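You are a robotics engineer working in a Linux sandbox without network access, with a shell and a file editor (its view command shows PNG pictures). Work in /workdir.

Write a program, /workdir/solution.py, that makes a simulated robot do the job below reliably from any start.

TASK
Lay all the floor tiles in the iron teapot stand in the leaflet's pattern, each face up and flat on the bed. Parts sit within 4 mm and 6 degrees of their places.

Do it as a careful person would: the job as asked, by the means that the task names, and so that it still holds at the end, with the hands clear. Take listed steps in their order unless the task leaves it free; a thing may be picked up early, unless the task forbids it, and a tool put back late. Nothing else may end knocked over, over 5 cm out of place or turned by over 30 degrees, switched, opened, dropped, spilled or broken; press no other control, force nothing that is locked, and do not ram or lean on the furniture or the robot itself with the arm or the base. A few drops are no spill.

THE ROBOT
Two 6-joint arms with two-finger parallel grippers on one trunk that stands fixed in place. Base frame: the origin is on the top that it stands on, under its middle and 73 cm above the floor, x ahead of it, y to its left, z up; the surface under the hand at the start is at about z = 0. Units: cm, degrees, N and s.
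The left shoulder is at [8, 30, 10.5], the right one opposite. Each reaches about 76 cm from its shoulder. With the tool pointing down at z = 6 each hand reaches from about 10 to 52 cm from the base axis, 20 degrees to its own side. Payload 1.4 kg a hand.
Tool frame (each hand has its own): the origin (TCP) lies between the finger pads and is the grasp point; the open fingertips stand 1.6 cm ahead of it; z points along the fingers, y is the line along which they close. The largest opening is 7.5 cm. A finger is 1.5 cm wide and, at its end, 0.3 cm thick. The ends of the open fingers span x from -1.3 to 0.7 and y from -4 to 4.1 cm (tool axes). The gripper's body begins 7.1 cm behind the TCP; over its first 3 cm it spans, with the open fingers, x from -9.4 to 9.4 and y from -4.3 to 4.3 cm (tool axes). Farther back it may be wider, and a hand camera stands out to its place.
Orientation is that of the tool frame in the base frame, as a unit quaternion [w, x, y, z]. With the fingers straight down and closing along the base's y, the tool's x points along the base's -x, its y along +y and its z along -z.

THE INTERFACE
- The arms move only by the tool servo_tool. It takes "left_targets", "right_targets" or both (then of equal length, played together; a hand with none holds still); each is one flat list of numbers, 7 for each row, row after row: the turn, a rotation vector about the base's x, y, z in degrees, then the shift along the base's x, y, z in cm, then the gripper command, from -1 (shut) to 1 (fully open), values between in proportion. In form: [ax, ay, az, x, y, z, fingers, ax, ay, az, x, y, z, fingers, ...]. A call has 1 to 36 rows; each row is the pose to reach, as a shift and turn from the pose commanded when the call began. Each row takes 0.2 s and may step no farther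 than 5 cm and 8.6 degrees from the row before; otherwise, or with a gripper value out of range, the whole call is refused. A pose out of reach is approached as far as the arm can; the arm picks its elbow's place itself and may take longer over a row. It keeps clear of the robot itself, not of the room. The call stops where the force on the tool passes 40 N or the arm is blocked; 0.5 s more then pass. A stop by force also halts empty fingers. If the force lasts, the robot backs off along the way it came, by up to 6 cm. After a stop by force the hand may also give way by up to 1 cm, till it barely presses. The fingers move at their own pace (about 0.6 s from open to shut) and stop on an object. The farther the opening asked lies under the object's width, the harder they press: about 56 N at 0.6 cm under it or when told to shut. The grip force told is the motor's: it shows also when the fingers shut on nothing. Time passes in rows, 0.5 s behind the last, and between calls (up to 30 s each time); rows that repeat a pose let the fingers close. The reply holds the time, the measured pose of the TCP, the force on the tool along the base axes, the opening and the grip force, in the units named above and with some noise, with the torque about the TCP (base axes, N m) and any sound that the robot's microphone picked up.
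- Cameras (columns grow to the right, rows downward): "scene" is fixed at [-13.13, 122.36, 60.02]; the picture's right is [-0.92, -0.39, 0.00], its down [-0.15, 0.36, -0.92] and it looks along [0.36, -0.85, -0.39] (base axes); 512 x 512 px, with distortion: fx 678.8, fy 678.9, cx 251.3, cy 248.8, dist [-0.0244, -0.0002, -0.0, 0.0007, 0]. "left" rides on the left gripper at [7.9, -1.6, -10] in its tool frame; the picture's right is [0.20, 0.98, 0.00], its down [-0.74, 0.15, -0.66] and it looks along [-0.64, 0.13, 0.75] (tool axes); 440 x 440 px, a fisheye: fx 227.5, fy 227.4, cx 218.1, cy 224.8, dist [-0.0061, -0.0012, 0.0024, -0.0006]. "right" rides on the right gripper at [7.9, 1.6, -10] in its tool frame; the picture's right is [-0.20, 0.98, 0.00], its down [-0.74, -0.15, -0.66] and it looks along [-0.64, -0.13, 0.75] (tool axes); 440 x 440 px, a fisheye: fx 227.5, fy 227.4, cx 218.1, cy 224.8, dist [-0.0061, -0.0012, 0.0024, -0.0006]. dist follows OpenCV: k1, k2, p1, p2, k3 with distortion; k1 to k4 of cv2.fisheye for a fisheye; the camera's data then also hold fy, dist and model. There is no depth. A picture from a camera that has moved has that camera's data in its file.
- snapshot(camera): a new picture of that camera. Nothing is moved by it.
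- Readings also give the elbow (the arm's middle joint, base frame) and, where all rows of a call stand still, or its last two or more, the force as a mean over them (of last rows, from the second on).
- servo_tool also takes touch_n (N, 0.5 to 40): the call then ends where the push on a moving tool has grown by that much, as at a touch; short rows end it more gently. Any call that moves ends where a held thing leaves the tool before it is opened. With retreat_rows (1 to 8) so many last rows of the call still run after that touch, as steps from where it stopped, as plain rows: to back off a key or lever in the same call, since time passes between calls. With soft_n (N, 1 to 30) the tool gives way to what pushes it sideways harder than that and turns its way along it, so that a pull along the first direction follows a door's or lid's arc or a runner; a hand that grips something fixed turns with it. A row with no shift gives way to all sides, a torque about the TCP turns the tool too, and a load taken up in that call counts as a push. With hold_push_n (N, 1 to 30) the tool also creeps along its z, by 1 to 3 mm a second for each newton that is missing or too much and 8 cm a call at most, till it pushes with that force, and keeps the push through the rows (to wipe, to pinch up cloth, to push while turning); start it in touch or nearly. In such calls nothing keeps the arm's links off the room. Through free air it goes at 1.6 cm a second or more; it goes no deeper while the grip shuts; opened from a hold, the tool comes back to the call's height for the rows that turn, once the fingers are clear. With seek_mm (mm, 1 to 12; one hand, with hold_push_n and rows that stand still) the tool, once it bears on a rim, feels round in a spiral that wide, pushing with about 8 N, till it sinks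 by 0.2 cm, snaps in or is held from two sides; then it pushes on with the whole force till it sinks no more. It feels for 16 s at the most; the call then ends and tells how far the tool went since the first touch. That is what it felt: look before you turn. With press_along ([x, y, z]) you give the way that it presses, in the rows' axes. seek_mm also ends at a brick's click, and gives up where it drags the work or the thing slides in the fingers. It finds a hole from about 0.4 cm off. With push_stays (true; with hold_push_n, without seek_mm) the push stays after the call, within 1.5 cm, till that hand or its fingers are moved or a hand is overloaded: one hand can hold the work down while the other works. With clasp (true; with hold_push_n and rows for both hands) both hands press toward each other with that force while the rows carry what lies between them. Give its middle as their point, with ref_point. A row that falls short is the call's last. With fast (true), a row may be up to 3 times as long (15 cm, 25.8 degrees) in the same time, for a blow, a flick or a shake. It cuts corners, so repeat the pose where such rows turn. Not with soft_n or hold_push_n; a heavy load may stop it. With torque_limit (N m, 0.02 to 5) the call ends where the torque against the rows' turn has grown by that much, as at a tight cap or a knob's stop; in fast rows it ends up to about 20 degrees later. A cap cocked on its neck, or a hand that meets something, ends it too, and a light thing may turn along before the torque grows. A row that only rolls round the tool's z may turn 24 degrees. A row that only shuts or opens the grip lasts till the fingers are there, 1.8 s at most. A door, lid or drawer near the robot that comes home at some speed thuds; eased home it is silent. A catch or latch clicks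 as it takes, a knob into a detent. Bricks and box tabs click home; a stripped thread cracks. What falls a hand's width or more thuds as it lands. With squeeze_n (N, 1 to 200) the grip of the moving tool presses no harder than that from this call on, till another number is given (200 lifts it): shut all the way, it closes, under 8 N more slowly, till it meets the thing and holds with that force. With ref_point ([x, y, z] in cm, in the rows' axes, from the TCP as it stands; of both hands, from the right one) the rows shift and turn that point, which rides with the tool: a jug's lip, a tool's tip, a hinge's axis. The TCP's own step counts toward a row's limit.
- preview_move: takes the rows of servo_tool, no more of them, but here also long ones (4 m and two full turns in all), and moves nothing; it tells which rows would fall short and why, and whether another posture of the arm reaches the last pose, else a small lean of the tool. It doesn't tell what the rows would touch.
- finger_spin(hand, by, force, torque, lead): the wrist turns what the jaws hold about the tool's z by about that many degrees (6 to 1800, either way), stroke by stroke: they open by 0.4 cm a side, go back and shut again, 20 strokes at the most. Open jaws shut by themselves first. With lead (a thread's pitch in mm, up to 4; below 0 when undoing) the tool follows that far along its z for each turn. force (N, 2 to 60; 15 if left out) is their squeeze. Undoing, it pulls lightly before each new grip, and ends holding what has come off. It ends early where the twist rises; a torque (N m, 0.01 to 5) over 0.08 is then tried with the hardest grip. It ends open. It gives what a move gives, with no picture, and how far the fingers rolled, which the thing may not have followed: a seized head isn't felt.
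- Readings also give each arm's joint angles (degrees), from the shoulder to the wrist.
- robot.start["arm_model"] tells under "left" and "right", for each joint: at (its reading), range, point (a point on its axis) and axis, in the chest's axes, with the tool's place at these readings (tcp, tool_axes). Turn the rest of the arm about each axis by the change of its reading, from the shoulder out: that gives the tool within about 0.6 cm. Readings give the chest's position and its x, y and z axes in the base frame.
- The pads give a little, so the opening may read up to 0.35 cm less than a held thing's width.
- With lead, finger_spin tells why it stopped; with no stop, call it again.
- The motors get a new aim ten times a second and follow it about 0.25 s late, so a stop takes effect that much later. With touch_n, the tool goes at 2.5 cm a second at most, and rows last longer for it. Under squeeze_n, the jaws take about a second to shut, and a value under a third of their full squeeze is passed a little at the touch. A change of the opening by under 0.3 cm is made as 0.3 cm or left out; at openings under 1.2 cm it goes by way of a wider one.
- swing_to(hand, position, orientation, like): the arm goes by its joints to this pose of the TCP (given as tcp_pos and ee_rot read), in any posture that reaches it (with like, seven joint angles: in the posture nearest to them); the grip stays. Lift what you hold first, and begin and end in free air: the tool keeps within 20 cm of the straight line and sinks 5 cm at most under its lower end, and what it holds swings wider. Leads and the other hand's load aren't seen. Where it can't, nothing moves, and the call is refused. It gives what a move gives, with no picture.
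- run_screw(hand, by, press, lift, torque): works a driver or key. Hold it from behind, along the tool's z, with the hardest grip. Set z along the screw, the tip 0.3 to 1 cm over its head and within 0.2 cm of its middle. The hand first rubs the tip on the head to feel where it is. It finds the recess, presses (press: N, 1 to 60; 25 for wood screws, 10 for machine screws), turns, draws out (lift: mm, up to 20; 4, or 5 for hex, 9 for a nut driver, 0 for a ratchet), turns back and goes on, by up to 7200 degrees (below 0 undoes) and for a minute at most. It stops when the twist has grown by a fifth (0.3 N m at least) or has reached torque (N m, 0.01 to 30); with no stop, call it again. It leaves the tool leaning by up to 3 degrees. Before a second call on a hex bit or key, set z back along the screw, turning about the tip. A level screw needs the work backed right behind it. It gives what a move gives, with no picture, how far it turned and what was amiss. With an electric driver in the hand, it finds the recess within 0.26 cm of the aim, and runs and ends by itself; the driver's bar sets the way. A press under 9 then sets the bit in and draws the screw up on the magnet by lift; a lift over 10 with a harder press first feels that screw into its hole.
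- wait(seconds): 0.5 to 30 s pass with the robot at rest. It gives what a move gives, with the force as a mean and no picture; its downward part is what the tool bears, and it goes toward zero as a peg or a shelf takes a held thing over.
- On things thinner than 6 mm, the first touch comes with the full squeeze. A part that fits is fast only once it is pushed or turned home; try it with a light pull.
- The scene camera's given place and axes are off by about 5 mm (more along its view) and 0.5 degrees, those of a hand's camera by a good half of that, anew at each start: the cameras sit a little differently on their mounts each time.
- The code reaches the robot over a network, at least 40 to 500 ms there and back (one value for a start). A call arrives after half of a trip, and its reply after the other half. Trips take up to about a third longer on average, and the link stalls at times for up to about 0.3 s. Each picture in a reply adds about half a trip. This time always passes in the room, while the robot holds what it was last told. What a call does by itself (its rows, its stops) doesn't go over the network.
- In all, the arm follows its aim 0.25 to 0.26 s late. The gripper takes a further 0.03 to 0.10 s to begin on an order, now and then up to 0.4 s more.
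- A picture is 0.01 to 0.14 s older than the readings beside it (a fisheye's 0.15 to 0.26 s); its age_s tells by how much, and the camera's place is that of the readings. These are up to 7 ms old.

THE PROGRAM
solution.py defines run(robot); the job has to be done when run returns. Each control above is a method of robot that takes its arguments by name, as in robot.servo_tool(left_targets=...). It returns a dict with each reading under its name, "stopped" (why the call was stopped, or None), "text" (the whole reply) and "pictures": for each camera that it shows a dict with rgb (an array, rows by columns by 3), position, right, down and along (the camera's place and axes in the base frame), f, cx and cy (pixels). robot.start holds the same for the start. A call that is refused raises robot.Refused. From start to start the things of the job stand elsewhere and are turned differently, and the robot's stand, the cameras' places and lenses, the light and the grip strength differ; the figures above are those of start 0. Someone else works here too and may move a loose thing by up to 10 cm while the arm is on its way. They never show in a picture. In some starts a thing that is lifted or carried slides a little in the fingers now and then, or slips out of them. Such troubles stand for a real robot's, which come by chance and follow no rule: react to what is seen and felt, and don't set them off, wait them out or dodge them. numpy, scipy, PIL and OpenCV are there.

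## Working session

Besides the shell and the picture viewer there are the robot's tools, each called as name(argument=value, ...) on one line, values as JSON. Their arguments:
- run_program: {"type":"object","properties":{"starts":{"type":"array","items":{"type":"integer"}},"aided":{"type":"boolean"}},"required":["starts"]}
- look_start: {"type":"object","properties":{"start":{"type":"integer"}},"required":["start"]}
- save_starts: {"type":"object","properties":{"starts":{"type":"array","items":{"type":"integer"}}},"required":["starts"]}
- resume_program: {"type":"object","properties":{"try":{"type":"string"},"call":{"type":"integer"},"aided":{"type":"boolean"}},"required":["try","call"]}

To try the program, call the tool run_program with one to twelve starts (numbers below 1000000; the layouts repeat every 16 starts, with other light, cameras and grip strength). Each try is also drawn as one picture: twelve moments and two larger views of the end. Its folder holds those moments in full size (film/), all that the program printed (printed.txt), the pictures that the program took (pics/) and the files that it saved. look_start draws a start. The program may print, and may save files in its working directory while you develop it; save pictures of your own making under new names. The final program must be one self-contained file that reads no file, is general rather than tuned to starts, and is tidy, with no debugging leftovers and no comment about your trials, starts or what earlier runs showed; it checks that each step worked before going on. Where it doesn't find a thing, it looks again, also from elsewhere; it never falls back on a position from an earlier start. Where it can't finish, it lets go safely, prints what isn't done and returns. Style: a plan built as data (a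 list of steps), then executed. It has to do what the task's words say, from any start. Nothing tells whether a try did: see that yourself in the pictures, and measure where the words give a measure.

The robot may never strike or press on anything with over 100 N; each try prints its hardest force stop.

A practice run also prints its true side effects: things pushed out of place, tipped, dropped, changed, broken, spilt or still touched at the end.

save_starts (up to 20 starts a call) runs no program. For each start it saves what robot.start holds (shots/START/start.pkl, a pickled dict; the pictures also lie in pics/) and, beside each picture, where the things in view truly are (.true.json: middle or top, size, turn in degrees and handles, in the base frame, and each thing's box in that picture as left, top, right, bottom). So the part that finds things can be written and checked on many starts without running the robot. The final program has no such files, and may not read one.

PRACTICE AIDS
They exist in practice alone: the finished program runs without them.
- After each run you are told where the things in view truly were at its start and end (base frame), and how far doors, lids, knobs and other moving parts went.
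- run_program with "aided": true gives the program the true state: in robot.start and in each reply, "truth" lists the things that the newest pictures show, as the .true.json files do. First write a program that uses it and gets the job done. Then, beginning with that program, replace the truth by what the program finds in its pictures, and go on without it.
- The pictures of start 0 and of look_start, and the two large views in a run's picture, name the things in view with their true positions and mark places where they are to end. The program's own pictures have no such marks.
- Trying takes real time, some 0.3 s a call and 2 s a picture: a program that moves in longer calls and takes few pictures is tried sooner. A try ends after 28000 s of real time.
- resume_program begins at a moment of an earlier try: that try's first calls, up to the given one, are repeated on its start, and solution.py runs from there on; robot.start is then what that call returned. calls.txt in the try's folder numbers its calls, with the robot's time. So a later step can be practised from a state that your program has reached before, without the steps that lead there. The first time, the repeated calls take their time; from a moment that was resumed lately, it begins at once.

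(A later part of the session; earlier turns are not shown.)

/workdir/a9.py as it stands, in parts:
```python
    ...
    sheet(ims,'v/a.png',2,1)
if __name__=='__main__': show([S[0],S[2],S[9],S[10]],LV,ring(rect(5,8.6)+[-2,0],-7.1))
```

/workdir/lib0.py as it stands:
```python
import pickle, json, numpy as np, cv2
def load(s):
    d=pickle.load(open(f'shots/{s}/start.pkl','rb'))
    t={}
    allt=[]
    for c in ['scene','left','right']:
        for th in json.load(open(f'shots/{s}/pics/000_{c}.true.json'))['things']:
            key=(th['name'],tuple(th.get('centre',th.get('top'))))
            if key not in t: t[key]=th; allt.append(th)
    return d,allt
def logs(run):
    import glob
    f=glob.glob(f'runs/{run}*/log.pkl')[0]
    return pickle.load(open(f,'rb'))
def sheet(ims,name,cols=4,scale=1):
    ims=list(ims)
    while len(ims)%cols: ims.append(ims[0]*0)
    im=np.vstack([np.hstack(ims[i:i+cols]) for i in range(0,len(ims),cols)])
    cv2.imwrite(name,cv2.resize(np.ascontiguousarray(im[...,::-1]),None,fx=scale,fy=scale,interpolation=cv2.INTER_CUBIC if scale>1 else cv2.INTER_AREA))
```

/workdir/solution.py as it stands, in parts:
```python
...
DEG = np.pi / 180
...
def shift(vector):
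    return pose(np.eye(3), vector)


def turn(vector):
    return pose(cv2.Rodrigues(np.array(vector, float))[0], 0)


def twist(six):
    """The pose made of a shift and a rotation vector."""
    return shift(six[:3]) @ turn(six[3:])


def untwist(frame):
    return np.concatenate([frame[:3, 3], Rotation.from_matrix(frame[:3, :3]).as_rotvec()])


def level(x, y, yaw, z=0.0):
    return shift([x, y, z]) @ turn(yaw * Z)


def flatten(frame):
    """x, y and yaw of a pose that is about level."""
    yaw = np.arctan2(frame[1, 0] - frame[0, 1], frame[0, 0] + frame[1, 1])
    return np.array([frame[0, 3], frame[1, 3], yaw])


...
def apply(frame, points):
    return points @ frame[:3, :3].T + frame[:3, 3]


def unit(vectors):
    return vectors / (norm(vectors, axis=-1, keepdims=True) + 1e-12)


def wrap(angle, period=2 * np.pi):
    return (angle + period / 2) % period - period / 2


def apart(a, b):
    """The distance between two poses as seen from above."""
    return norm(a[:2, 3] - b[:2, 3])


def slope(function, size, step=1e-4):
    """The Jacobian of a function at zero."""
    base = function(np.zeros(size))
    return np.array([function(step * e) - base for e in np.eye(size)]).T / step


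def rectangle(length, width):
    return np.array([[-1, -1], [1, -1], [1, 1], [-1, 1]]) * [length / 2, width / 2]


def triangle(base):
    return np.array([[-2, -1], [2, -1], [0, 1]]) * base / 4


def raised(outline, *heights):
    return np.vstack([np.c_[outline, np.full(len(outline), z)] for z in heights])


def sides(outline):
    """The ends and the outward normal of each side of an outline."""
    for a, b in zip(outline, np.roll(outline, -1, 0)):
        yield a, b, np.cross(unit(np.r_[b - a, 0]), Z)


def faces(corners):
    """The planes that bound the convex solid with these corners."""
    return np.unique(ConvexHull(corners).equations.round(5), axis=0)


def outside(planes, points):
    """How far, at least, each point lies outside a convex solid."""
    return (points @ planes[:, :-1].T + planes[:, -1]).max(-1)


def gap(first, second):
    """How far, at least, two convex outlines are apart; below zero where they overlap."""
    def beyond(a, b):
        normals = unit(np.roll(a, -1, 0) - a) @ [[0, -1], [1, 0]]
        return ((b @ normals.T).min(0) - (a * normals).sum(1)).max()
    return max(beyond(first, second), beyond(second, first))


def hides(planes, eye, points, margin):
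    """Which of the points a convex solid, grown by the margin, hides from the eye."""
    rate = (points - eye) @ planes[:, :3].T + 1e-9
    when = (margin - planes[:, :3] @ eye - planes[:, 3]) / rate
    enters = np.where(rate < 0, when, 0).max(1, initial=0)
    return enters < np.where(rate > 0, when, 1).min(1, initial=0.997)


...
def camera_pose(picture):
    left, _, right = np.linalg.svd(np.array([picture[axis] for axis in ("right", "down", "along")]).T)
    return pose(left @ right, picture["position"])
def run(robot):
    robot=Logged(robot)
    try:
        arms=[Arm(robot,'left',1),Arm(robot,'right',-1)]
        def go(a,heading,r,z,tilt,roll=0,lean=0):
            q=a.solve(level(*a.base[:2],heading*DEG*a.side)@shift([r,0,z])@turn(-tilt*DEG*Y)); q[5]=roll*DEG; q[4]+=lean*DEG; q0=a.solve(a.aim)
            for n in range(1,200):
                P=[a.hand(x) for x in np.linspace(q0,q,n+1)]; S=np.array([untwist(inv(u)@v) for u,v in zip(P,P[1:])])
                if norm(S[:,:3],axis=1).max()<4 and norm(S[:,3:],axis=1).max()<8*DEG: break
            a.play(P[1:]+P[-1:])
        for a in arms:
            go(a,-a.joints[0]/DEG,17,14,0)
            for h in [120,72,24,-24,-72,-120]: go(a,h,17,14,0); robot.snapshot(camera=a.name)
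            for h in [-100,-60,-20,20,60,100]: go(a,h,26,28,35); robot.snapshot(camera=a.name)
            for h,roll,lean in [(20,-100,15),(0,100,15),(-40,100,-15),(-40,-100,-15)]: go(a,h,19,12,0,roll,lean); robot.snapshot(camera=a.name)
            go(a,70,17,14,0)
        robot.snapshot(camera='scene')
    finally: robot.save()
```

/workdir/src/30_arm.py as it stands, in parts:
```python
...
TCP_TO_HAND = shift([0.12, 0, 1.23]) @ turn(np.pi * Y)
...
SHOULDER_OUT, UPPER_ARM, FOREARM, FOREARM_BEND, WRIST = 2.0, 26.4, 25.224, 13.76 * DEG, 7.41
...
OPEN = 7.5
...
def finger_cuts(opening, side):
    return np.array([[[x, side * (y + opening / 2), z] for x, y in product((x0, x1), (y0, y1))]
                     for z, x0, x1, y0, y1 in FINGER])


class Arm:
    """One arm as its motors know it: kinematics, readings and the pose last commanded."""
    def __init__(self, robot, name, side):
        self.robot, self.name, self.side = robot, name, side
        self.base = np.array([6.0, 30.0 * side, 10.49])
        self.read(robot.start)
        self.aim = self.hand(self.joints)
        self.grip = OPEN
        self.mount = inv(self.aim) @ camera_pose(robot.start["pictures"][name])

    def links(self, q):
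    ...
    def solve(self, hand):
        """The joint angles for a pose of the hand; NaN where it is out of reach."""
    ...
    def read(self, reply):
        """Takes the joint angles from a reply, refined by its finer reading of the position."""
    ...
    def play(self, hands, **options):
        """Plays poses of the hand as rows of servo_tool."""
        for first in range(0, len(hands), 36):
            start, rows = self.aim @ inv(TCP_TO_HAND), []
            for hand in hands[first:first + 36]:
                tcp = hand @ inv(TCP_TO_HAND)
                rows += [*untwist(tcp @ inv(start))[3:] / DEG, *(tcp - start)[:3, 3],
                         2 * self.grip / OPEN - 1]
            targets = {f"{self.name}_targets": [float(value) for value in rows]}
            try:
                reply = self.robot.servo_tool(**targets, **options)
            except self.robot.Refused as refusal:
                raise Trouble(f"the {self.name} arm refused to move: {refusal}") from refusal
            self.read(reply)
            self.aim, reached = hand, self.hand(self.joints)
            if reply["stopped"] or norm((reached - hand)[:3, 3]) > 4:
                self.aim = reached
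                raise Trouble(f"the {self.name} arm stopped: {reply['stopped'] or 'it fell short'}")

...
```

View /workdir/v/a.png

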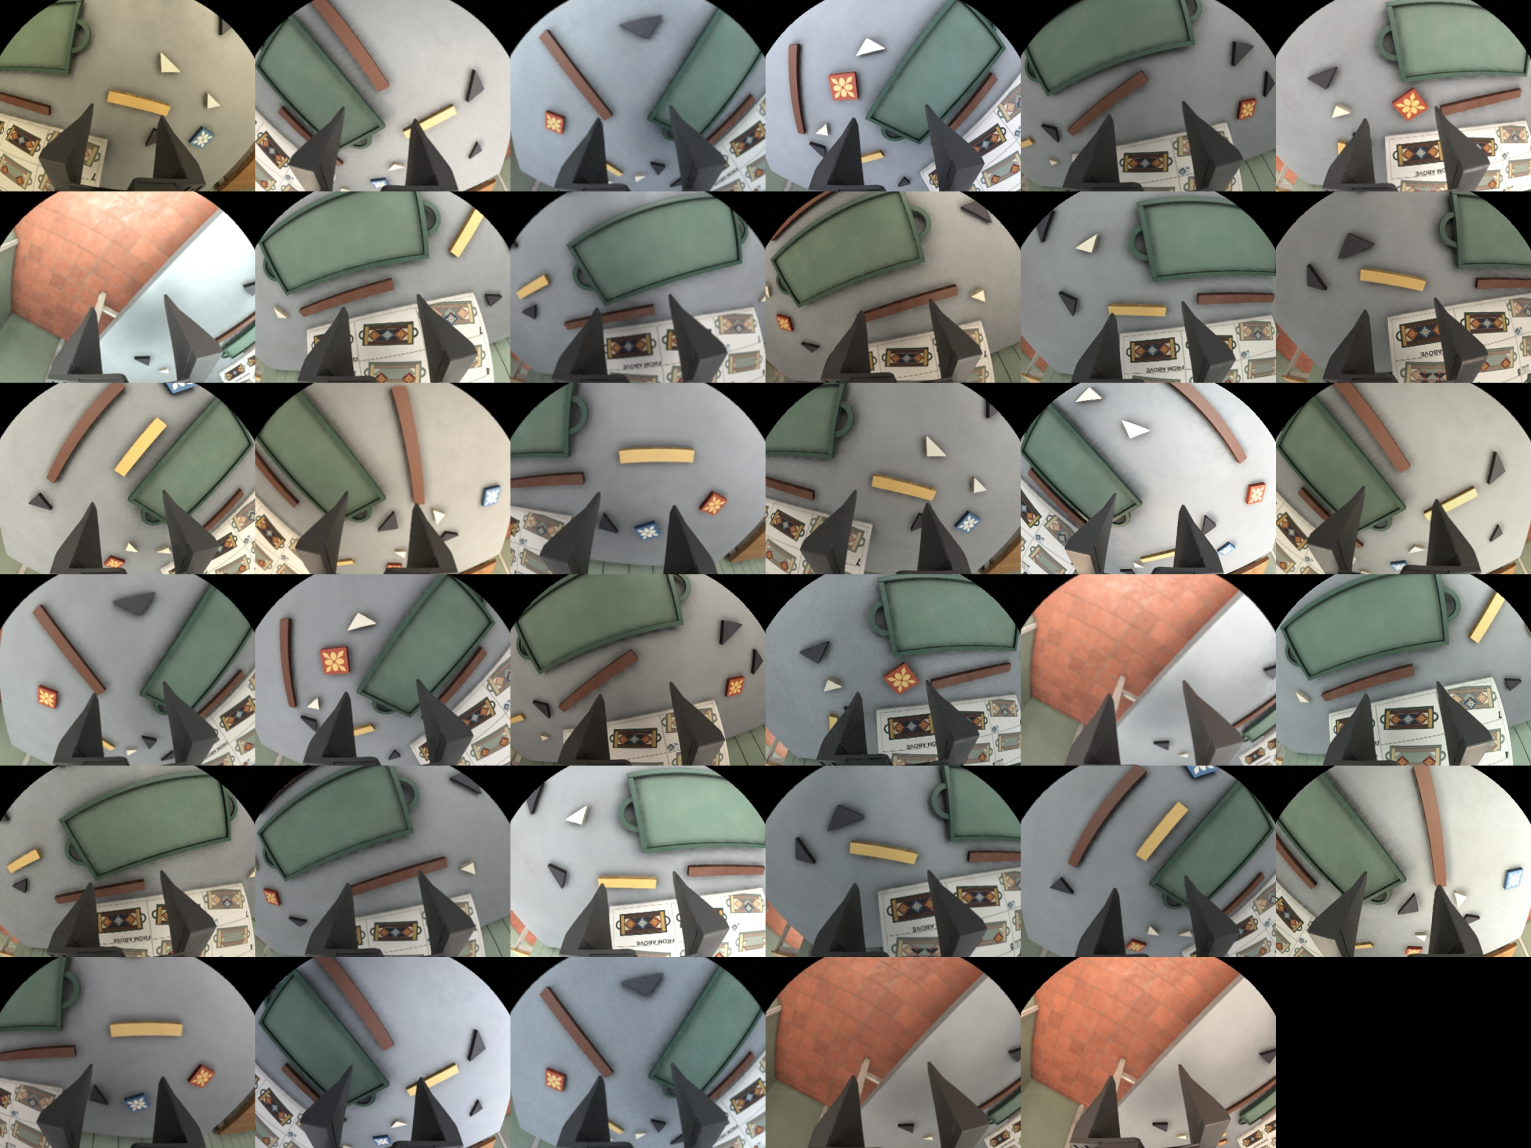

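```bash
cd /workdir && cat > src/20_things.py <<'E'

# ------------------------------------------------------------------------------------ the things

THICK, BED, RIM = 1.2, 1.42, 2.1
STAND_OUTSIDE, STAND_INSIDE = rectangle(27.65, 13.25), rectangle(26.1, 11.7)
HANDLES = rectangle(32.9, 7.0)
TABLE, GREEN, WARM, LIGHT, DARK, BLUE, OTHER = range(7)  # what a pixel's colour looks like


class Edges:
    """Points along a thing's edges, with the normals of the two faces that meet there."""

    def __init__(self, lines):
        rows = [(a + at * unit(b - a), unit(b - a), first, second, weight, number)
                for number, (a, b, first, second, weight) in enumerate(lines)
                for at in np.linspace(0.25, norm(b - a) - 0.25, int(6 + 1.5 * norm(b - a)))]
        self.points, self.along, self.first, self.second, self.weight, self.line = map(
            np.array, zip(*rows))


def wall_edges(outline, low, high):
    for a, b, normal in sides(outline):
        yield np.r_[a, high], np.r_[b, high], Z, normal, 1.0
        yield np.r_[a, low], np.r_[b, low], normal, normal, 0.1


@dataclass(eq=False)
class Kind:
    """A kind of thing. Its tone is its brightness, warmth and greenness beside the table."""
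    name: str
    outline: np.ndarray
    period: float
    colour: int
    tone: tuple
    height: float = THICK
    edges: Edges = None

    def __post_init__(self):
        self.radius = norm(self.outline, axis=1).max()
        self.corners = raised(self.outline, 0, self.height)
        self.solid = faces(self.corners)
        self.edges = self.edges or Edges(wall_edges(self.outline, 0.13, self.height - 0.03))
        self.border = self.edges.points[self.edges.weight == 1]
        grid = np.mgrid[-1:1:12j, -1:1:12j].reshape(2, -1).T * self.outline.max(0)
        self.top = raised(grid[outside(faces(self.outline), grid) < -0.25], self.height)


STAND = Kind("stand", STAND_OUTSIDE, np.pi, GREEN, (-0.08, -0.02, 0.12), RIM,
             Edges([*wall_edges(STAND_OUTSIDE, 0.95, 2.06), *wall_edges(STAND_INSIDE[::-1], BED, 2.06)]))
LONG = Kind("long border", rectangle(21.5, 2.1), np.pi, WARM, (-0.43, 0.49, -0.09))
SHORT = Kind("short border", rectangle(11.5, 2.1), np.pi, WARM, (0.17, 0.6, 0.12))
SMALL = Kind("small triangle", triangle(4.9), 2 * np.pi, LIGHT, (0.39, 0.11, 0.02))
LARGE = Kind("large triangle", triangle(6.9), 2 * np.pi, DARK, (-0.68, 0.0, -0.04))
RED_FLOWER = Kind("red flower", rectangle(4.98, 4.98), np.pi / 2, WARM, (-0.12, 0.78, -0.06))
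BLUE_FLOWER = Kind("blue flower", rectangle(4.98, 4.98), np.pi / 2, BLUE, (0.05, -0.25, 0.0))
TILES = (LONG, SHORT, SMALL, RED_FLOWER, LARGE, BLUE_FLOWER)
STAND_PARTS = [faces(raised(np.array([a, b, c, d]), 0.95, 2.0))
               for (a, b, _), (c, d, _) in zip(sides(STAND_OUTSIDE), sides(STAND_INSIDE))]


@dataclass(eq=False)
class Slot:
    """A tile's place in the stand."""
    kind: Kind
    x: float
    y: float
    degrees: float

    def __post_init__(self):
        self.pose = level(self.x, self.y, self.degrees * DEG, BED)

    def __str__(self):
        return f"{self.kind.name} at ({self.x}, {self.y})"


PATTERN = [
    Slot(LONG, 0, 4.7, 0), Slot(LONG, 0, -4.7, 0),
    Slot(SHORT, 11.9, 0, 90), Slot(SHORT, -11.9, 0, 90),
    Slot(SMALL, 9.885, 2.685, -45), Slot(SMALL, 9.885, -2.685, -135),
    Slot(SMALL, -9.885, 2.685, 45), Slot(SMALL, -9.885, -2.685, 135),
    Slot(RED_FLOWER, 7.2, 0, 45), Slot(RED_FLOWER, -7.2, 0, 45),
    Slot(LARGE, 3.6, 1.82, 180), Slot(LARGE, 3.6, -1.82, 0),
    Slot(LARGE, -3.6, 1.82, 180), Slot(LARGE, -3.6, -1.82, 0),
    Slot(BLUE_FLOWER, 0, 0, 45),
]

E
cat > src/40_vision.py <<'E'

# ------------------------------------------------------------------------------------ pictures

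PIXEL_NOISE = 0.35
LENS_CIRCLE, GRIPPER_ROW = 222, 300  # the part of a picture that shows the room
FINGER_EDGES = Edges((cuts[a], cuts[b], Z, Z, 1.0)
                     for cuts in (finger_cuts(OPEN, side).reshape(-1, 3) for side in (1, -1))
                     for a, b in [(0, 2), (1, 5), (2, 6), (5, 9)])


def sample(image, pixels, method=cv2.INTER_NEAREST):
    grid = pixels.reshape(len(pixels), -1, 2).astype(np.float32)
    return cv2.remap(image, grid, None, method).reshape(pixels.shape[:-1] + image.shape[2:])


def blur(image, sigma):
    return cv2.GaussianBlur(image.astype(np.float32), (0, 0), sigma)


def paint(image, pixels, value, margin=0):
    """Fills the convex hull of the pixels."""
    hull = cv2.convexHull((pixels * 16).astype(np.int32))
    cv2.fillConvexPoly(image, hull, value, shift=4)
    if margin:
        cv2.polylines(image, [hull], True, value, 2 * margin, shift=4)
    return image


class Lens:
    """A hand camera's fisheye."""

    def __init__(self, picture):
        self.focal = np.array([picture["f"], picture["fy"]])
        self.centre = np.array([picture["cx"], picture["cy"]])
        self.bend = np.polynomial.Polynomial([1, *picture["dist"]])
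        offsets = np.indices(picture["rgb"].shape[1::-1]).T - self.centre
        angle = radius = norm(offsets / self.focal, axis=2, keepdims=True)
        for _ in range(4):
            angle = radius / self.bend(angle ** 2)
        self.rays = np.dstack([unit(offsets / self.focal) * np.sin(angle), np.cos(angle)])
        self.clear = (norm(offsets, axis=2) < LENS_CIRCLE).astype(np.uint8)
        self.clear[GRIPPER_ROW:] = self.clear[:4] = self.clear[:, :4] = self.clear[:, -4:] = 0

    def project(self, points):
        angle = np.arctan2(norm(points[..., :2], axis=-1, keepdims=True), points[..., 2:])
        radius = angle * self.bend(np.minimum(angle ** 2, 2))
        return unit(points[..., :2]) * radius * self.focal + self.centre


@dataclass
class Sighting:
    """A thing's pose before the camera, and how the misfit of its edges grows away from it."""
    pose: np.ndarray
    curvature: np.ndarray
    pull: np.ndarray
    support: float


class View:
    """A picture from a hand, with the arm's readings at that moment."""

    def __init__(self, arm, lens, rgb):
        self.arm, self.joints, self.drive, self.opening = arm, arm.joints, arm.drive(), arm.opening
        self.lens, self.rgb = lens, rgb.astype(np.float32)
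        self.camera = self.clear = self.tone = self.colours = None

    def place(self, camera, mount):
        """Sets the camera's pose, masks the fingers and sorts the pixels by colour."""
        self.camera, self.clear = camera, self.lens.clear.copy()
        for side, cut in product((1, -1), range(3)):
            corners = finger_cuts(self.opening, side)[cut:cut + 2].reshape(-1, 3)
            paint(self.clear, self.lens.project(apply(inv(mount), corners)), 0, 4)
        red, green, blue = np.moveaxis(np.log(blur(self.rgb, 0.8) + 8), 2, 0)
        tone = np.dstack([(red + green + blue) / 3, red - blue, green - (red + blue) / 2])
        self.tone = tone - self.table_tone(tone)
        bright, warm, green = np.moveaxis(self.tone, 2, 0)
        blue = cv2.morphologyEx(np.uint8((warm < -0.16) & (green < 0.07)), cv2.MORPH_CLOSE, np.ones((7, 7)))
        self.colours = np.select(
            [ndimage.binary_fill_holes(blue), warm > 0.24, (green > 0.06) & (bright < 0.15),
             bright > 0.11, bright < -0.42, abs(warm) < 0.12],
            [BLUE, WARM, GREEN, LIGHT, DARK, TABLE], OTHER).astype(np.uint8)

    def table_tone(self, tone):
        """The tone that the bare table has, or would have, at each pixel."""
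        coarse, rays = blur(tone, 1.5)[::4, ::4], self.lens.rays[::4, ::4]
        down = np.maximum(-rays @ self.camera[2, :3], 0.01)
        rough = cv2.morphologyEx(coarse, cv2.MORPH_GRADIENT, np.ones((3, 3))).max(2)
        calm = ((rough < 0.07) & (self.clear[::4, ::4] > 0) & (self.camera[2, 3] / down < 80)
                & (abs(coarse[..., 1]) < 0.45) & (coarse[..., 0] > 4.2))
        areas = (4 / self.lens.focal[0] * self.camera[2, 3]) ** 2 / down ** 3
        patches, count = ndimage.label(calm)
        wide = [patches == n for n in range(1, count + 1) if areas[patches == n].sum() > 50]
        tones = np.array([np.median(coarse[patch], axis=0) for patch in wide]).reshape(-1, 3)
        merits = [np.log(patch.sum()) - 30 * abs(green) - 4 * abs(warm)
                  for patch, (_, warm, green) in zip(wide, tones)]
        if not wide:
            return np.median(coarse[self.clear[::4, ::4] > 0], axis=0)
        main = tones[np.argmax(merits)]
        bare = np.any(np.array(wide)[(abs(tones - main) < [0.3, 0.1, 0.04]).all(1)], axis=0)
        sums = np.dstack([coarse - main, np.ones(bare.shape)]) * bare[..., None]
        sums = blur(sums, 3) + 0.03 * blur(sums, 15)
        return main + cv2.resize(sums[..., :3] / (sums[..., 3:] + 1e-6), tone.shape[1::-1])

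    def pixels(self, points):
        return self.lens.project(apply(inv(self.camera), points))

    def shows(self, points, blockers=()):
        """Which of the points, given before the camera, are in sight."""
        seen = sample(self.clear, self.lens.project(points)) > 0
        for frame, solid, margin in blockers:
            seen &= ~hides(solid, inv(frame)[:3, 3], apply(inv(frame), points), margin)
        return seen

    def trace(self, edges, frame, blockers):
        """The edge points in sight: index, pixel, outward normal and its rate with the pose."""
        eye = unit(inv(frame)[:3, 3] - edges.points)
        facing = np.maximum((eye * edges.first).sum(1), (eye * edges.second).sum(1)) > 0.03
        index = np.flatnonzero(facing & self.shows(apply(frame, edges.points), blockers))
        points = edges.points[index]
        pixels = self.lens.project(apply(frame, points))
        ahead = self.lens.project(apply(frame, points + 0.01 * edges.along[index]))
        normals = unit(ahead - pixels) @ [[0, 1], [-1, 0]]
        rates = slope(lambda six: (self.lens.project(apply(frame @ twist(six), points))
                                   * normals).sum(1), 6)
        return index, pixels, normals, rates

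    def contrast(self, pixels, normals, reach, own=None):
        """The change of colour across each edge point; with own, only away from that colour."""
        steps = np.arange(-reach - 0.5, reach + 0.6, 0.5)
        across = pixels[:, None] + steps[:, None] * normals[:, None]
        aside = normals[:, None] @ [[0, 1], [-1, 0]]
        colours = sum(sample(self.rgb, across + n * aside, cv2.INTER_CUBIC) for n in (-1, 0, 1)) / 3
        change = norm(colours[:, 2:] - colours[:, :-2], axis=2)
        if own is not None:
            away = norm(colours - own[:, None], axis=2)
            change[away[:, 2:] < away[:, :-2]] *= 0.1
        return steps[1:-1], change

    def search(self, edges, frame, spread, blockers):
        """Finds the edges from afar, by drawing poses from an ever narrower cloud."""
        index, pixels, normals, rates = self.trace(edges, frame, blockers)
        doubt = min(np.sqrt(((rates @ spread) * rates).sum(1).max(initial=0)), 10)
        if doubt < 1:
            return np.zeros(6)
        steps, change = self.contrast(pixels, normals, int(3 * doubt + 2))
        merit = change / (change + 10) * np.sqrt(edges.weight[index, None])
        random, mean, cloud = np.random.default_rng(0), np.zeros(6), spread
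        for width in np.geomspace(doubt + 1, 1, 9):
            smooth = ndimage.gaussian_filter1d(merit, width, axis=1)
            tries = random.multivariate_normal(mean, cloud, 600, method="cholesky")
            bins = np.clip(np.rint(2 * (tries @ rates.T - steps[0])).astype(int), 0, len(steps) - 1)
            scores = (smooth[np.arange(len(index)), bins].sum(1)
                      - 0.2 * ((tries @ inv(spread)) * tries).sum(1))
            best = tries[np.argsort(-scores)[:50]]
            mean, cloud = best.mean(0), (best - mean).T @ (best - mean) / 42
        return mean

    def fit(self, edges, start, spread, blockers=(), inset=None):
        """Fits a thing's edges to the picture. Its own colour shows at the inset points."""
        moved = self.search(edges, start, spread, blockers)
        for width in (2.0, 1.4, 1.2):
            frame = start @ twist(moved)
            index, pixels, normals, rates = self.trace(edges, frame, blockers)
            main, line, own = edges.weight[index] == 1, edges.line[index], None
            if main.sum() < 10:
                return None
            if inset is not None:
                own = sample(self.rgb, self.lens.project(apply(frame, inset[index[main]])))
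                own = np.where(main[:, None], np.median(own, axis=0), np.nan)
            offsets, strength = nearest_peaks(*self.contrast(pixels, normals, 4, own), width)
            crowd = np.bincount(line, minlength=1)[line]
            worth = edges.weight[index] * strength / (strength + 10) * np.minimum(3 / crowd, 0.5)
            step = np.zeros(6)
            for _ in range(6):
                misfit = offsets - rates @ step
                weighted = rates.T * worth / (PIXEL_NOISE * (1 + (misfit / (0.6 * width)) ** 2)) ** 2
                step = solve(weighted @ rates + inv(spread), weighted @ offsets - solve(spread, moved))
            moved = moved + step
        support = ((abs(misfit) < 1) & (strength > 4))[main].mean()
        return Sighting(frame, weighted @ rates, weighted @ offsets, support)

    def match(self, kind, blob, floor, clear):
        """The level pose in which a thing of this kind best covers a blob of pixels."""
        eye, height = self.camera[:3, 3], floor + kind.height
        rays = self.lens.rays[blob] @ self.camera[:3, :3].T
        middle = eye[:2] + np.median(rays[:, :2] / rays[:, 2:], axis=0) * (height - eye[2])
        cell = kind.radius / 24
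        grid = middle + cell * np.mgrid[-64:65, -64:65].T
        votes = sample(np.float32(clear * (2.0 * blob - 1)),
                       self.pixels(np.dstack([grid, np.full((129, 129), height)])), cv2.INTER_LINEAR)
        foot = (eye[:2] - middle) * kind.height / (eye[2] - floor) / cell
        found = []
        for yaw in np.linspace(0, kind.period, 36, endpoint=False):
            top = kind.outline @ level(0, 0, yaw)[:2, :2].T / cell + 44
            face, whole = (paint(np.zeros((89, 89), np.float32), corners, 1)
                           for corners in (top, np.vstack([top, top + foot])))
            scores = (cv2.matchTemplate(votes.clip(0), whole + 0.3 * face, cv2.TM_CCORR)
                      + cv2.matchTemplate(votes.clip(None, 0), face + 0.3 * whole, cv2.TM_CCORR))
            _, score, _, (column, row) = cv2.minMaxLoc(scores)
            found.append((score, *grid[row + 44, column + 44], yaw))
        return level(*max(found)[1:], floor)


def nearest_peaks(steps, change, width):
    """For each row, the place and height of a strong peak near its middle."""
    inner, rows = change[:, 1:-1], np.arange(len(change))
    peaks = (inner >= change[:, :-2]) & (inner > change[:, 2:]) & (inner > 3)
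    best = (peaks * inner / (inner + 10) * np.exp(-0.5 * (steps[1:-1] / width) ** 2)).argmax(1)
    before, peak, after = (change[rows, best + n] * peaks[rows, best] for n in range(3))
    return steps[best + 1] + 0.25 * (after - before) / (2 * peak - before - after + 1e-6), peak

E
cat > src/50_world.py <<'E'

# ------------------------------------------------------------------------------------ the world

def doubts(across, up, tilt, yaw):
    """Standard deviations of a pose, given in cm and degrees."""
    return np.array([across, across, up, tilt * DEG, tilt * DEG, yaw * DEG])


# An arm's errors: camera mount, base, and each joint's offset, sag, backlash and passing wobble.
WOBBLE = np.array([0.07, 0.06, 0.06, 0.1, 0.1, 0.15]) * DEG
ARM_USUAL = np.r_[np.zeros(18), 0, 0.4, 0.1, 1.0, 0.5, 0, 0.1, 0.05, 0.03, 0.06, 0.09, 0.19,
                  np.zeros(6)] * DEG
ARM_DOUBT = np.r_[doubts(0.35, 0.35, 0.4, 0.4), doubts(0.8, 0.8, 0.8, 0.8), np.full(6, 2.5 * DEG),
                  np.full(6, 0.5 * DEG), np.full(6, 0.04 * DEG), WOBBLE]
MODEL_DOUBT = doubts(0.01, 0.02, 0.15, 0.05)
LYING = doubts(5.0, 0.005, 0.02, 40)


@dataclass(eq=False)
class Thing:
    """A tile or the stand. Its pose is kept relative to what bears it: table, stand or arm."""
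    kind: Kind
    part: np.ndarray
    bearer: object = None
    anchor: np.ndarray = None
    trust: int = 0
    seen_in: View = None


class World:
    """What is known of the things and of the arms' errors, kept in one Kalman filter."""

    def __init__(self, robot, arms):
        self.robot, self.arms, self.things, self.views = robot, arms, [], []
        self.lenses = {arm: Lens(robot.start["pictures"][arm.name]) for arm in arms}
        self.parts = {arm: np.arange(36) + 36 * n for n, arm in enumerate(arms)}
        self.state, self.spread = np.tile(ARM_USUAL, 2), np.diag(np.tile(ARM_DOUBT, 2) ** 2)
        self.last_joints = {arm: arm.joints for arm in arms}
        self.leaflet = None

    @property
    def stand(self):
        stands = [thing for thing in self.things if thing.kind is STAND]
        return max(stands, key=lambda thing: thing.trust, default=None)

    @property
    def tiles(self):
        return [thing for thing in self.things if thing.kind is not STAND]

    def hand(self, arm, q=None, drive=0.0, change=0.0):
        """The true pose of a hand: as it stands, or at the joint angles q."""
        if q is None:
            q, drive = arm.joints, arm.drive()
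        _, base, offset, sag, backlash, wobble = (self.state + change)[self.parts[arm]].reshape(6, 6)
        upper, fore, tool = np.sin(np.cumsum(q[1:4]) - [0, FOREARM_BEND, 0])
        load = [0, upper + 0.8 * fore + 0.2 * tool, fore + 0.3 * tool, tool, np.cos(q[4]), 0]
        true = q + offset + sag * load - backlash * drive + wobble
        return shift(arm.base) @ twist(base) @ shift(-arm.base) @ arm.hand(true)

    def mount(self, arm, change=0.0):
        return arm.mount @ twist((self.state + change)[self.parts[arm][:6]])

    def camera(self, view, change=0.0):
        return self.hand(view.arm, view.joints, view.drive, change) @ self.mount(view.arm, change)

    def pose(self, thing, change=0.0):
        local = thing.anchor @ twist((self.state + change)[thing.part])
        if isinstance(thing.bearer, Arm):
            return self.hand(thing.bearer, change=change) @ local
        return self.pose(thing.bearer, change) @ local if thing.bearer else local

    def put(self, thing, frame, doubt, bearer=None):
        """Starts afresh with a thing's pose."""
        self.state[thing.part] = self.spread[thing.part] = self.spread[:, thing.part] = 0
        thing.bearer, thing.anchor = bearer, np.eye(4)
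        thing.anchor = inv(self.pose(thing)) @ frame
        self.loosen(thing, doubt)

    def loosen(self, thing, doubt):
        self.spread[thing.part, thing.part] += doubt ** 2

    def new_thing(self, kind):
        taken = {thing.part[0] for thing in self.things}
        first = next(n for n in range(72, len(self.state) + 6, 6) if n not in taken)
        if first == len(self.state):
            self.state, self.spread = np.pad(self.state, (0, 6)), np.pad(self.spread, (0, 6))
        return Thing(kind, first + np.arange(6))

    def rates(self, predict, parts, frame):
        """How a predicted pose, seen from the frame, changes with the filter's numbers."""
        index, rates = np.unique(np.concatenate(parts)), np.zeros((6, len(self.state)))

        def moved(part):
            return untwist(inv(frame) @ predict(np.bincount(index, part, len(self.state))))
        rates[:, index] = slope(moved, len(index))
        return rates

    def measure(self, view, edges, predict, parts, start=None, accept=None, **options):
        """Fits a thing's edges near their predicted place and, if all agrees, learns from it."""
        predicted = predict(0.0)
        rates = self.rates(predict, parts, predicted if start is None else start)
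        spread = near = rates @ self.spread @ rates.T + np.diag(MODEL_DOUBT ** 2)
        if start is not None:
            slips = view.trace(edges, start, ())[3]
            near = inv(inv(spread + np.diag(LYING ** 2)) + slips.T @ slips / (2 * len(slips) + 1))
        seen = view.fit(edges, predicted if start is None else start, near, **options)
        if not seen or seen.support < 0.6 or (accept and not accept(seen)):
            return False
        miss = untwist(inv(seen.pose) @ predicted)
        gain = inv(np.eye(6) + seen.curvature @ spread)
        step = gain @ (seen.pull - seen.curvature @ miss)
        left = miss + spread @ step
        if step @ spread @ step + left @ seen.curvature @ left - 2 * seen.pull @ left > 30:
            return False
        reach = self.spread @ rates.T
        self.state += reach @ step
        self.spread -= reach @ gain @ seen.curvature @ reach.T
        self.spread = (self.spread + self.spread.T) / 2
        return True

    def blockers(self, view, thing):
        """The solids that may hide part of a thing, posed before the camera."""
        found, place = [], self.pose(thing)
        for other in self.things:
            frame = self.pose(other)
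            if other is not thing and (other.bearer is view.arm or apart(frame, place)
                                       < thing.kind.radius + other.kind.radius + 4):
                solids = STAND_PARTS if other.kind is STAND else [other.kind.solid]
                margin = 0.2 if other.bearer is view.arm else -0.02
                found += [(inv(view.camera) @ frame, solid, margin) for solid in solids]
        return found

    def sight(self, view, thing, start=None, least_support=0.6):
        """Tries to make out a thing in a picture, where it is thought to be or at start."""
        kind, blockers = thing.kind, self.blockers(view, thing)

        def accept(seen):
            top = apply(seen.pose, kind.top)
            shown = view.shows(top, blockers)
            if kind is STAND or not shown.any():
                return shown.any() and seen.support >= least_support
            tone = sample(view.tone, view.lens.project(top[shown])).mean(0)
            misses = {other: norm((tone - other.tone) * [1, 1.3, 3]) for other in (STAND, *TILES)}
            return seen.support >= least_support and misses[kind] < min(misses.values()) + 0.12

        parts = [self.parts[view.arm], thing.part, getattr(thing.bearer, "part", thing.part)]
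        inset = None if kind is STAND else kind.edges.points - 0.25 * kind.edges.second
        if not self.measure(view, kind.edges,
                            lambda change: inv(self.camera(view, change)) @ self.pose(thing, change),
                            parts, start, accept, blockers=blockers, inset=inset):
            return False
        thing.seen_in, thing.trust, view.camera = view, thing.trust + 1, self.camera(view)
        return True

    def look(self, arm):
        picture = self.robot.snapshot(camera=arm.name)["pictures"][arm.name]
        view = View(arm, self.lenses[arm], picture["rgb"])
        self.study(view)
        return view

    def study(self, view):
        """Updates the known things from a picture, adds new ones and forgets those that are gone."""
        arm, wobble = view.arm, self.parts[view.arm][-6:]
        kept = 0.9 * np.exp(-norm(view.joints - self.last_joints[arm]) / (25 * DEG))
        self.last_joints[arm] = view.joints
        self.state[wobble] *= kept
        self.spread[wobble] *= kept
        self.spread[:, wobble] *= kept
        self.spread[wobble, wobble] += (1 - kept ** 2) * WOBBLE ** 2
        view.place(self.camera(view), self.mount(arm))
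        for thing in sorted(self.things, key=lambda thing: (
                thing.bearer is not arm, thing.kind is not STAND, apart(self.pose(thing), view.camera))):
            if self.top_colours(view, thing).size > 0.15 * len(thing.kind.top):
                self.sight(view, thing)
        self.discover(view)
        for thing in [thing for thing in self.things if thing.seen_in is not view and not thing.bearer]:
            colours = self.top_colours(view, thing)
            if (colours == TABLE).sum() > 0.7 * len(thing.kind.top) and thing.kind is not STAND:
                thing.trust = 0 if apart(self.pose(thing), view.camera) < 25 else thing.trust - 1
            elif thing.trust < 3 and len(colours) == len(thing.kind.top):
                thing.trust -= 1
            if thing.trust <= 0:
                self.things.remove(thing)

    def top_colours(self, view, thing):
        """The colours that a picture shows where a thing's top should be in sight."""
        top = apply(inv(view.camera) @ self.pose(thing), thing.kind.top)
        shown = view.shows(top)
        if shown.any():
            shown = view.shows(top, self.blockers(view, thing) if thing.kind is not STAND else ())
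        return sample(view.colours, view.lens.project(top))[shown]

    def unexplained(self, view):
        """The part of a picture that shows none of the tiles made out in it."""
        rest = view.clear.copy()
        for tile in self.tiles:
            if tile.seen_in is view or tile.bearer is view.arm:
                for z in np.linspace(-THICK, 0, 4):
                    border = view.pixels(apply(self.pose(tile), tile.kind.border + z * Z))
                    cv2.fillPoly(rest, [np.rint(border).astype(np.int32)], 0)
        return cv2.erode(rest, np.ones((3, 3)))

    def discover(self, view):
        """Looks for a thing in each patch of colour that no known thing explains."""
        down = np.maximum(-view.lens.rays @ view.camera[2, :3], 0.01)
        areas = ((view.camera[2, 3] - THICK) / view.lens.focal[0]) ** 2 / down ** 3
        near = (view.camera[2, 3] / down < 85) & (down > 0.33)
        for kind in (STAND, *TILES):
            if kind is STAND and self.stand and self.stand.seen_in is view:
                continue
            rest, size = self.unexplained(view), ConvexHull(kind.outline).volume
            patches, count = ndimage.label(ndimage.binary_opening(
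                (view.colours == kind.colour) & near & (rest > 0)))
            sizes = ndimage.sum(areas, patches, np.arange(count) + 1)
            for number in np.flatnonzero((sizes > 0.35 * size) & (sizes < 5 * size)) + 1:
                self.adopt(view, kind, view.match(kind, patches == number, 0.0, rest))

    def adopt(self, view, kind, frame):
        """Takes a find for a known thing that lies near it, or else for a new one."""
        around = apply(inv(view.camera) @ frame, kind.border * [1, 1, 0]
                       + 1.5 * kind.edges.second[kind.edges.weight == 1])
        colours = sample(view.colours, view.lens.project(around))[view.shows(around)]
        if (colours == TABLE).sum() < (0.15 if kind is STAND else 0.3) * len(around):
            return
        for thing in sorted(self.things, key=lambda thing: apart(self.pose(thing), frame)):
            known = self.pose(thing)
            if thing.kind is kind and apart(known, frame) < 6:
                if thing.seen_in is view and apart(known, frame) < 1.5:
                    return
                yaw = flatten(inv(frame) @ known)[2]
                start = inv(view.camera) @ frame @ level(0, 0, yaw - wrap(yaw, kind.period))
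                if thing.seen_in is not view and self.sight(view, thing, start):
                    return
        thing = self.new_thing(kind)
        self.put(thing, frame, LYING)
        if self.sight(view, thing, inv(view.camera) @ frame, 0.8):
            self.things = [other for other in self.things if other.seen_in is view or other.bearer
                           or other is self.stand or gap(self.outline(other), self.outline(thing)) > -0.5]
            self.things.append(thing)

    def outline(self, thing):
        return apply(self.pose(thing), raised(thing.kind.outline, 0))[:, :2]

    def find_fingers(self, view):
        """Learns where the camera sits on the hand from the outline of the open fingers."""
        view.clear = view.lens.clear
        self.measure(view, FINGER_EDGES, lambda change: inv(self.mount(view.arm, change)),
                     [self.parts[view.arm][:6]])

E
python - <<'E'
s=open('/workdir/src/30_arm.py').read()
s=s.replace('''        self.mount = inv(self.aim) @ camera_pose(robot.start["pictures"][name])
''','''        picture = robot.start["pictures"][name]
        axes = Rotation.from_matrix(np.array([picture[axis] for axis in ("right", "down", "along")]).T)
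        self.mount = inv(self.aim) @ pose(axes.as_matrix(), picture["position"])
''')
open('/workdir/src/30_arm.py','w').write(s)
E
cat > build.sh <<'E'
#!/bin/bash
# ./build.sh [dev files...]: sol.py = program only; solution.py = program + dev files
cd /workdir; cat src/*.py > sol.py; cat sol.py "$@" > solution.py; python -m py_compile solution.py
E
chmod +x build.sh; ./build.sh
cat > t1.py <<'E'
import os; os.environ['OMP_NUM_THREADS']='1'; os.environ['OPENBLAS_NUM_THREADS']='1'
from sol import *
from lib0 import *
import sys,time
np.set_printoptions(precision=2,suppress=True,linewidth=200)
class Fake:
    def __init__(s,start): s.start=start
def overlay(w,v,sc=2):
    im=cv2.resize(v.rgb.astype(np.uint8),None,fx=sc,fy=sc,interpolation=cv2.INTER_CUBIC)
    for t in w.things:
        P=apply(inv(v.camera)@w.pose(t),t.kind.border)
        for p in v.lens.project(P)[P[:,2]>0]: cv2.circle(im,tuple(int(x) for x in ((p+.5)*sc-.5)*16),14,(0,255,0) if t.seen_in is v else (255,0,255),-1,cv2.LINE_AA,4)
    for p in v.lens.project(apply(inv(w.mount(v.arm)),FINGER_EDGES.points)) if v.opening>7.3 else []: cv2.circle(im,tuple(int(x) for x in ((p+.5)*sc-.5)*16),10,(255,255,0),-1,cv2.LINE_AA,4)
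    return im[:int(320*sc)]
def colours(v,sc=2):
    pal=np.array([[160,160,160],[0,160,0],[255,120,0],[255,255,255],[0,0,0],[0,0,255],[255,0,255]],np.uint8)
    return cv2.resize(pal[v.colours]//(2-v.clear[...,None]),None,fx=sc,fy=sc,interpolation=cv2.INTER_NEAREST)[:int(320*sc)]
def replay(run):
    L=logs(run); r=Fake(L[0][2]); arms=[Arm(r,'left',1),Arm(r,'right',-1)]; w=World(r,arms); V=[]
    for name,kw,rep,_ in L[1:]:
        if name=='servo_tool':
            for a in arms:
                k=a.name+'_targets'
                if k in kw:
                    row=np.array(kw[k][-7:]); t=a.aim@inv(TCP_TO_HAND); a.read(rep)
                    a.aim=pose(turn(row[:3]*DEG)[:3,:3]@t[:3,:3],t[:3,3]+row[3:6])@TCP_TO_HAND
        elif name=='snapshot' and kw['camera']!='scene':
            a=[a for a in arms if a.name==kw['camera']][0]; V.append(View(a,w.lenses[a],rep['pictures'][a.name]['rgb']))
    return w,V
def truth(s):
    T={}
    for k in (s%16,s%16+16,s%16+32,s%16+48):
        try: d,t=load(k)
        except Exception: continue
        for th in t: T[(th['name'],tuple(np.round(th['centre'])))]=th
    return list(T.values())
def report(w,s):
    T=truth(s)
    for t in w.things:
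        f=flatten(w.pose(t)); th=min(T,key=lambda th:norm(f[:2]-th['centre'][:2]))
        print(f'{t.kind.name:15s}',t.trust,f[:2],'err',f[:2]-th['centre'][:2],round(wrap(f[2]-th['yaw']*DEG,t.kind.period)/DEG,1),th['name'][:12])
if __name__=='__main__':
    s=int(sys.argv[1]); w,V=replay(f'008_start{s}'); ims=[]
    for v in V[1::5]: w.find_fingers(v); print(v.arm.name,w.state[w.parts[v.arm][:6]]/[1,1,1,DEG,DEG,DEG])
    for v in V:
        t0=time.time(); w.study(v); print(round(time.time()-t0,1),len(w.things),sum(t.seen_in is v for t in w.things),end=' | '); ims.append(overlay(w,v,1))
    print(); report(w,s)
    for a in w.arms: print((w.state[w.parts[a]].reshape(6,6)/np.array([[1,1,1,DEG,DEG,DEG]]*2+[[DEG]*6]*4)))
    sheet(ims,'v/a.png',6,.62)
E
python t1.py 2
```

```text
left [ 0.33  0.06 -0.18 -0.25  0.05  0.21]
left [ 0.33  0.04 -0.18 -0.32  0.04  0.19]
left [ 0.33  0.04 -0.18 -0.33  0.04  0.18]
right [-0.16  0.04 -0.27 -0.36  0.09  0.03]
right [-0.19  0.02 -0.27 -0.46  0.19  0.02]
right [-0.2   0.   -0.28 -0.53  0.27  0.02]
right [-0.22 -0.   -0.28 -0.55  0.32  0.01]
0.1 0 0 | 0.4 2 2 | 1.2 5 4 | 1.0 9 7 | 1.0 11 7 | 0.4 11 5 | 1.1 12 4 | 1.6 13 7 | 2.8 15 8 | 1.0 16 10 | 0.2 16 2 | 0.2 16 0 | 0.2 16 5 | 0.2 16 5 | 0.7 17 7 | 0.6 17 7 | 0.2 17 0 | 0.4 17 0 | 0.8 17 2 | 0.4 17 6 | 0.8 18 6 | 0.5 18 10 | 0.9 18 13 | 1.6 19 14 | 1.1 19 8 | 0.0 19 0 | 0.3 19 0 | 0.5 20 1 | 0.4 20 0 | 0.4 20 2 | 0.8 20 4 | 0.6 21 11 | 
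large triangle  8 [33.24 46.34] err [-0.76 -0.66] -0.6 large triang
large triangle  7 [48.49 58.94] err [-0.91 -1.06] -1.0 large triang
long border     14 [31.07 21.81] err [-0.93 -0.59] -0.5 long border 
short border    7 [43.35 39.53] err [-0.85 -0.77] -1.2 short border
small triangle  5 [60.28 10.38] err [ 5.08 -5.12] 1.3 long border 
small triangle  14 [15.93  1.14] err [-1.27 -0.46] -1.0 small triang
red flower      14 [21.2  -5.55] err [-1.4  -0.45] -0.6 flower tile
large triangle  8 [17.37 25.24] err [-0.93 -0.36] -0.5 large triang
large triangle  7 [-1.06 15.02] err [-1.16 -0.08] -0.4 large triang
small triangle  10 [ 16.31 -21.67] err [-1.69 -0.37] -1.0 small triang
long border     9 [53.58 14.22] err [-1.62 -1.28] 0.0 long border 
small triangle  6 [78.05 22.85] err [-0.95 -0.95] -138.0 small triang
red flower      7 [76.15 40.89] err [-1.25 -1.31] 0.5 flower tile
blue flower     6 [69.06 34.39] err [-1.14 -1.31] 0.2 flower tile
small triangle  6 [58.29 36.43] err [-1.01 -1.07] -0.7 small triang
stand           8 [40.88 16.49] err [-1.12 -0.71] -0.6 iron teapot 
short border    8 [ 27.06 -22.16] err [-1.64 -0.56] -0.7 short border
large triangle  3 [27.62  9.09] err [10.42  7.49] -126.6 small triang
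small triangle  3 [59.86 35.55] err [ 0.56 -1.95] 86.5 small triang
small triangle  1 [ -13.28 -111.71] err [-31.28 -90.41] 43.7 small triang
large triangle  1 [ 43.86 -11.74] err [15.16  9.86] 126.7 short border
[[ 0.36  0.04 -0.17 -0.35 -0.12  0.19]
 [-0.02 -0.12  0.02 -0.04 -0.98  0.1 ]
 [ 0.48  0.57  0.77  1.26 -0.83  0.57]
 [ 0.    0.36  0.1   0.97  0.4   0.  ]
 [ 0.09  0.06 -0.02  0.08  0.09  0.18]
 [ 0.02 -0.02 -0.02  0.05  0.04  0.39]]
[[-0.22 -0.   -0.27 -0.58  0.33 -0.02]
 [-0.2  -0.16 -0.18  0.06 -0.93  0.01]
 [-0.22  0.23  0.53  3.2   1.93  1.02]
 [ 0.    0.43  0.14  1.16  0.21  0.  ]
 [ 0.11  0.04  0.04  0.05  0.11  0.19]
 [-0.12 -0.03 -0.03  0.02  0.01  0.47]]
```

View /workdir/v/a.png

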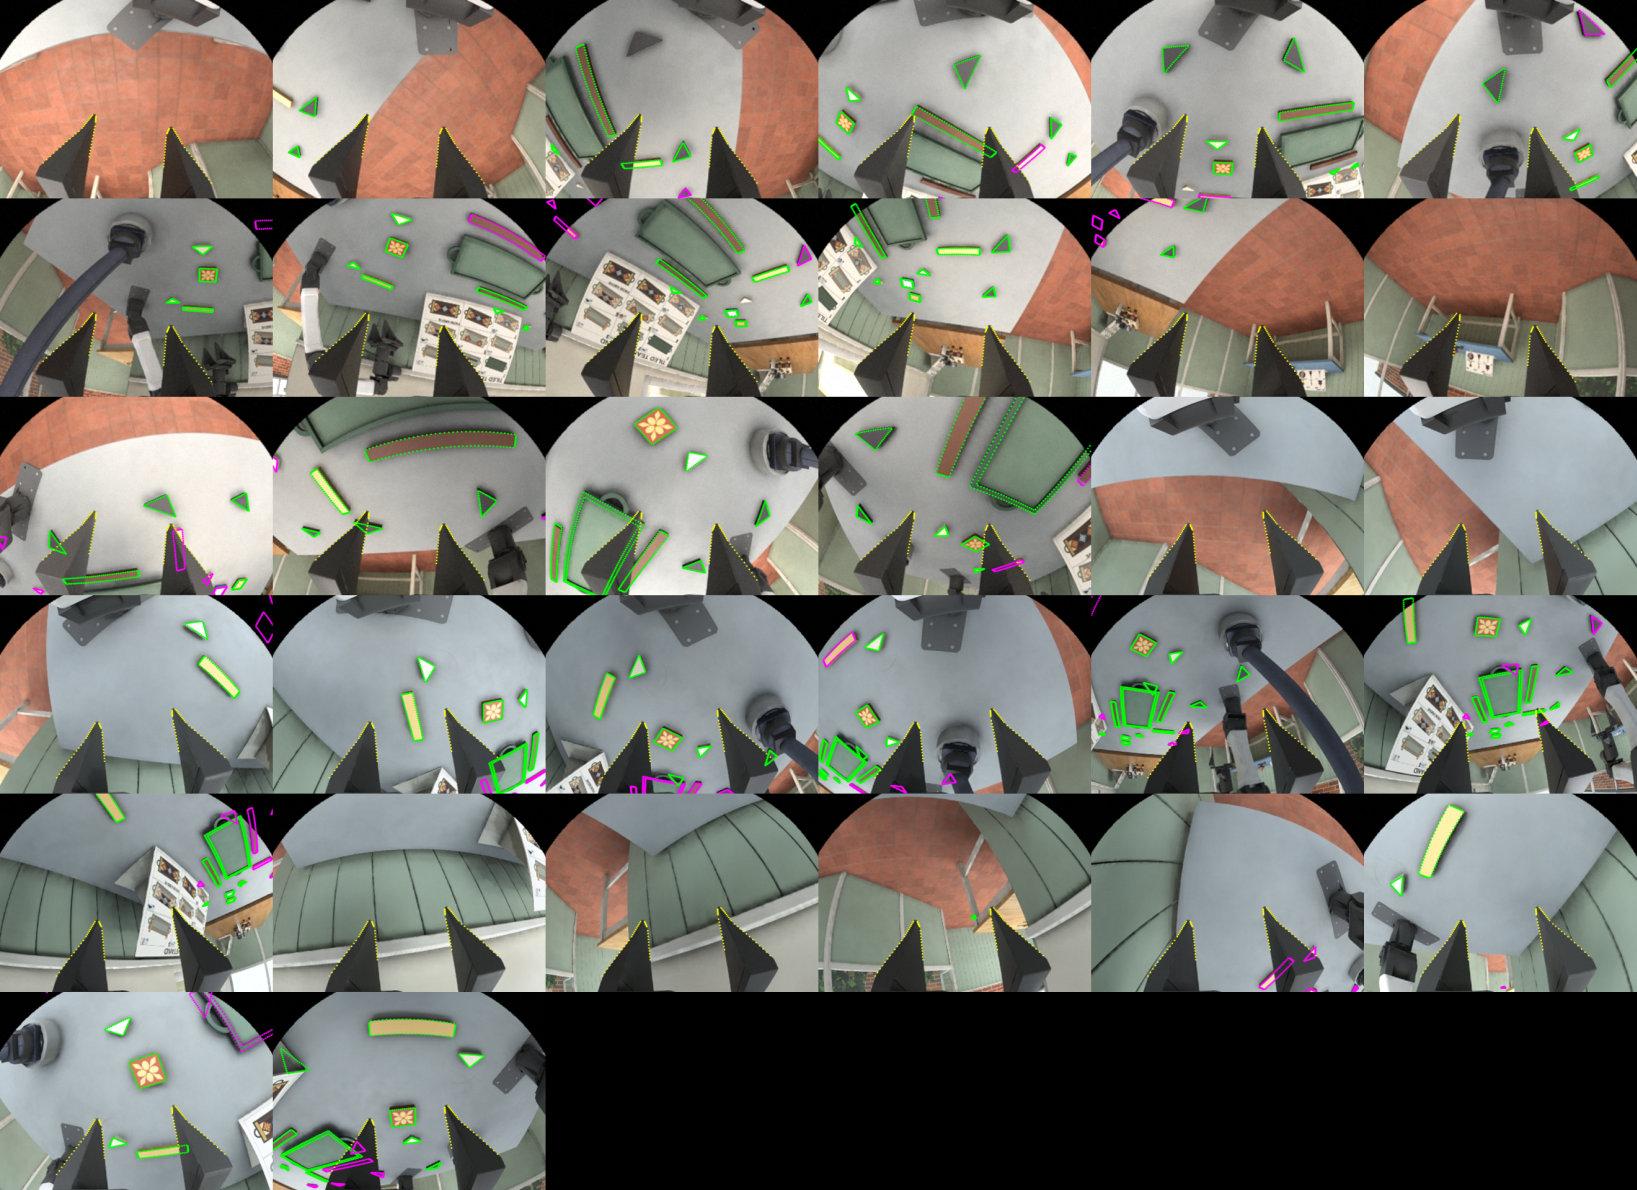

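```bash
cd /workdir && cat > t2.py <<'E'
from t1 import *
ims=[]
w,V=replay('008_start2')
for v in [V[i] for i in (1,2,3,4,7,8,9,12,14,22)]:
    v.place(w.camera(v),w.mount(v.arm)); ims.append(colours(v,1))
for s in [0,2,3,4,5,6,7,9,13,14,17,19,20,22,23,25,27,30,34,39]:
    r=Fake(load(s)[0]); arms=[Arm(r,'left',1),Arm(r,'right',-1)]; w=World(r,arms); a=arms[int(s%16 not in (1,2,14,0,15))]
    v=View(a,w.lenses[a],r.start['pictures'][a.name]['rgb']); v.place(w.camera(v),w.mount(v.arm)); ims.append(colours(v,1))
sheet(ims,'v/a.png',6,.58)
E
python t2.py
```

```text
(no output)
```

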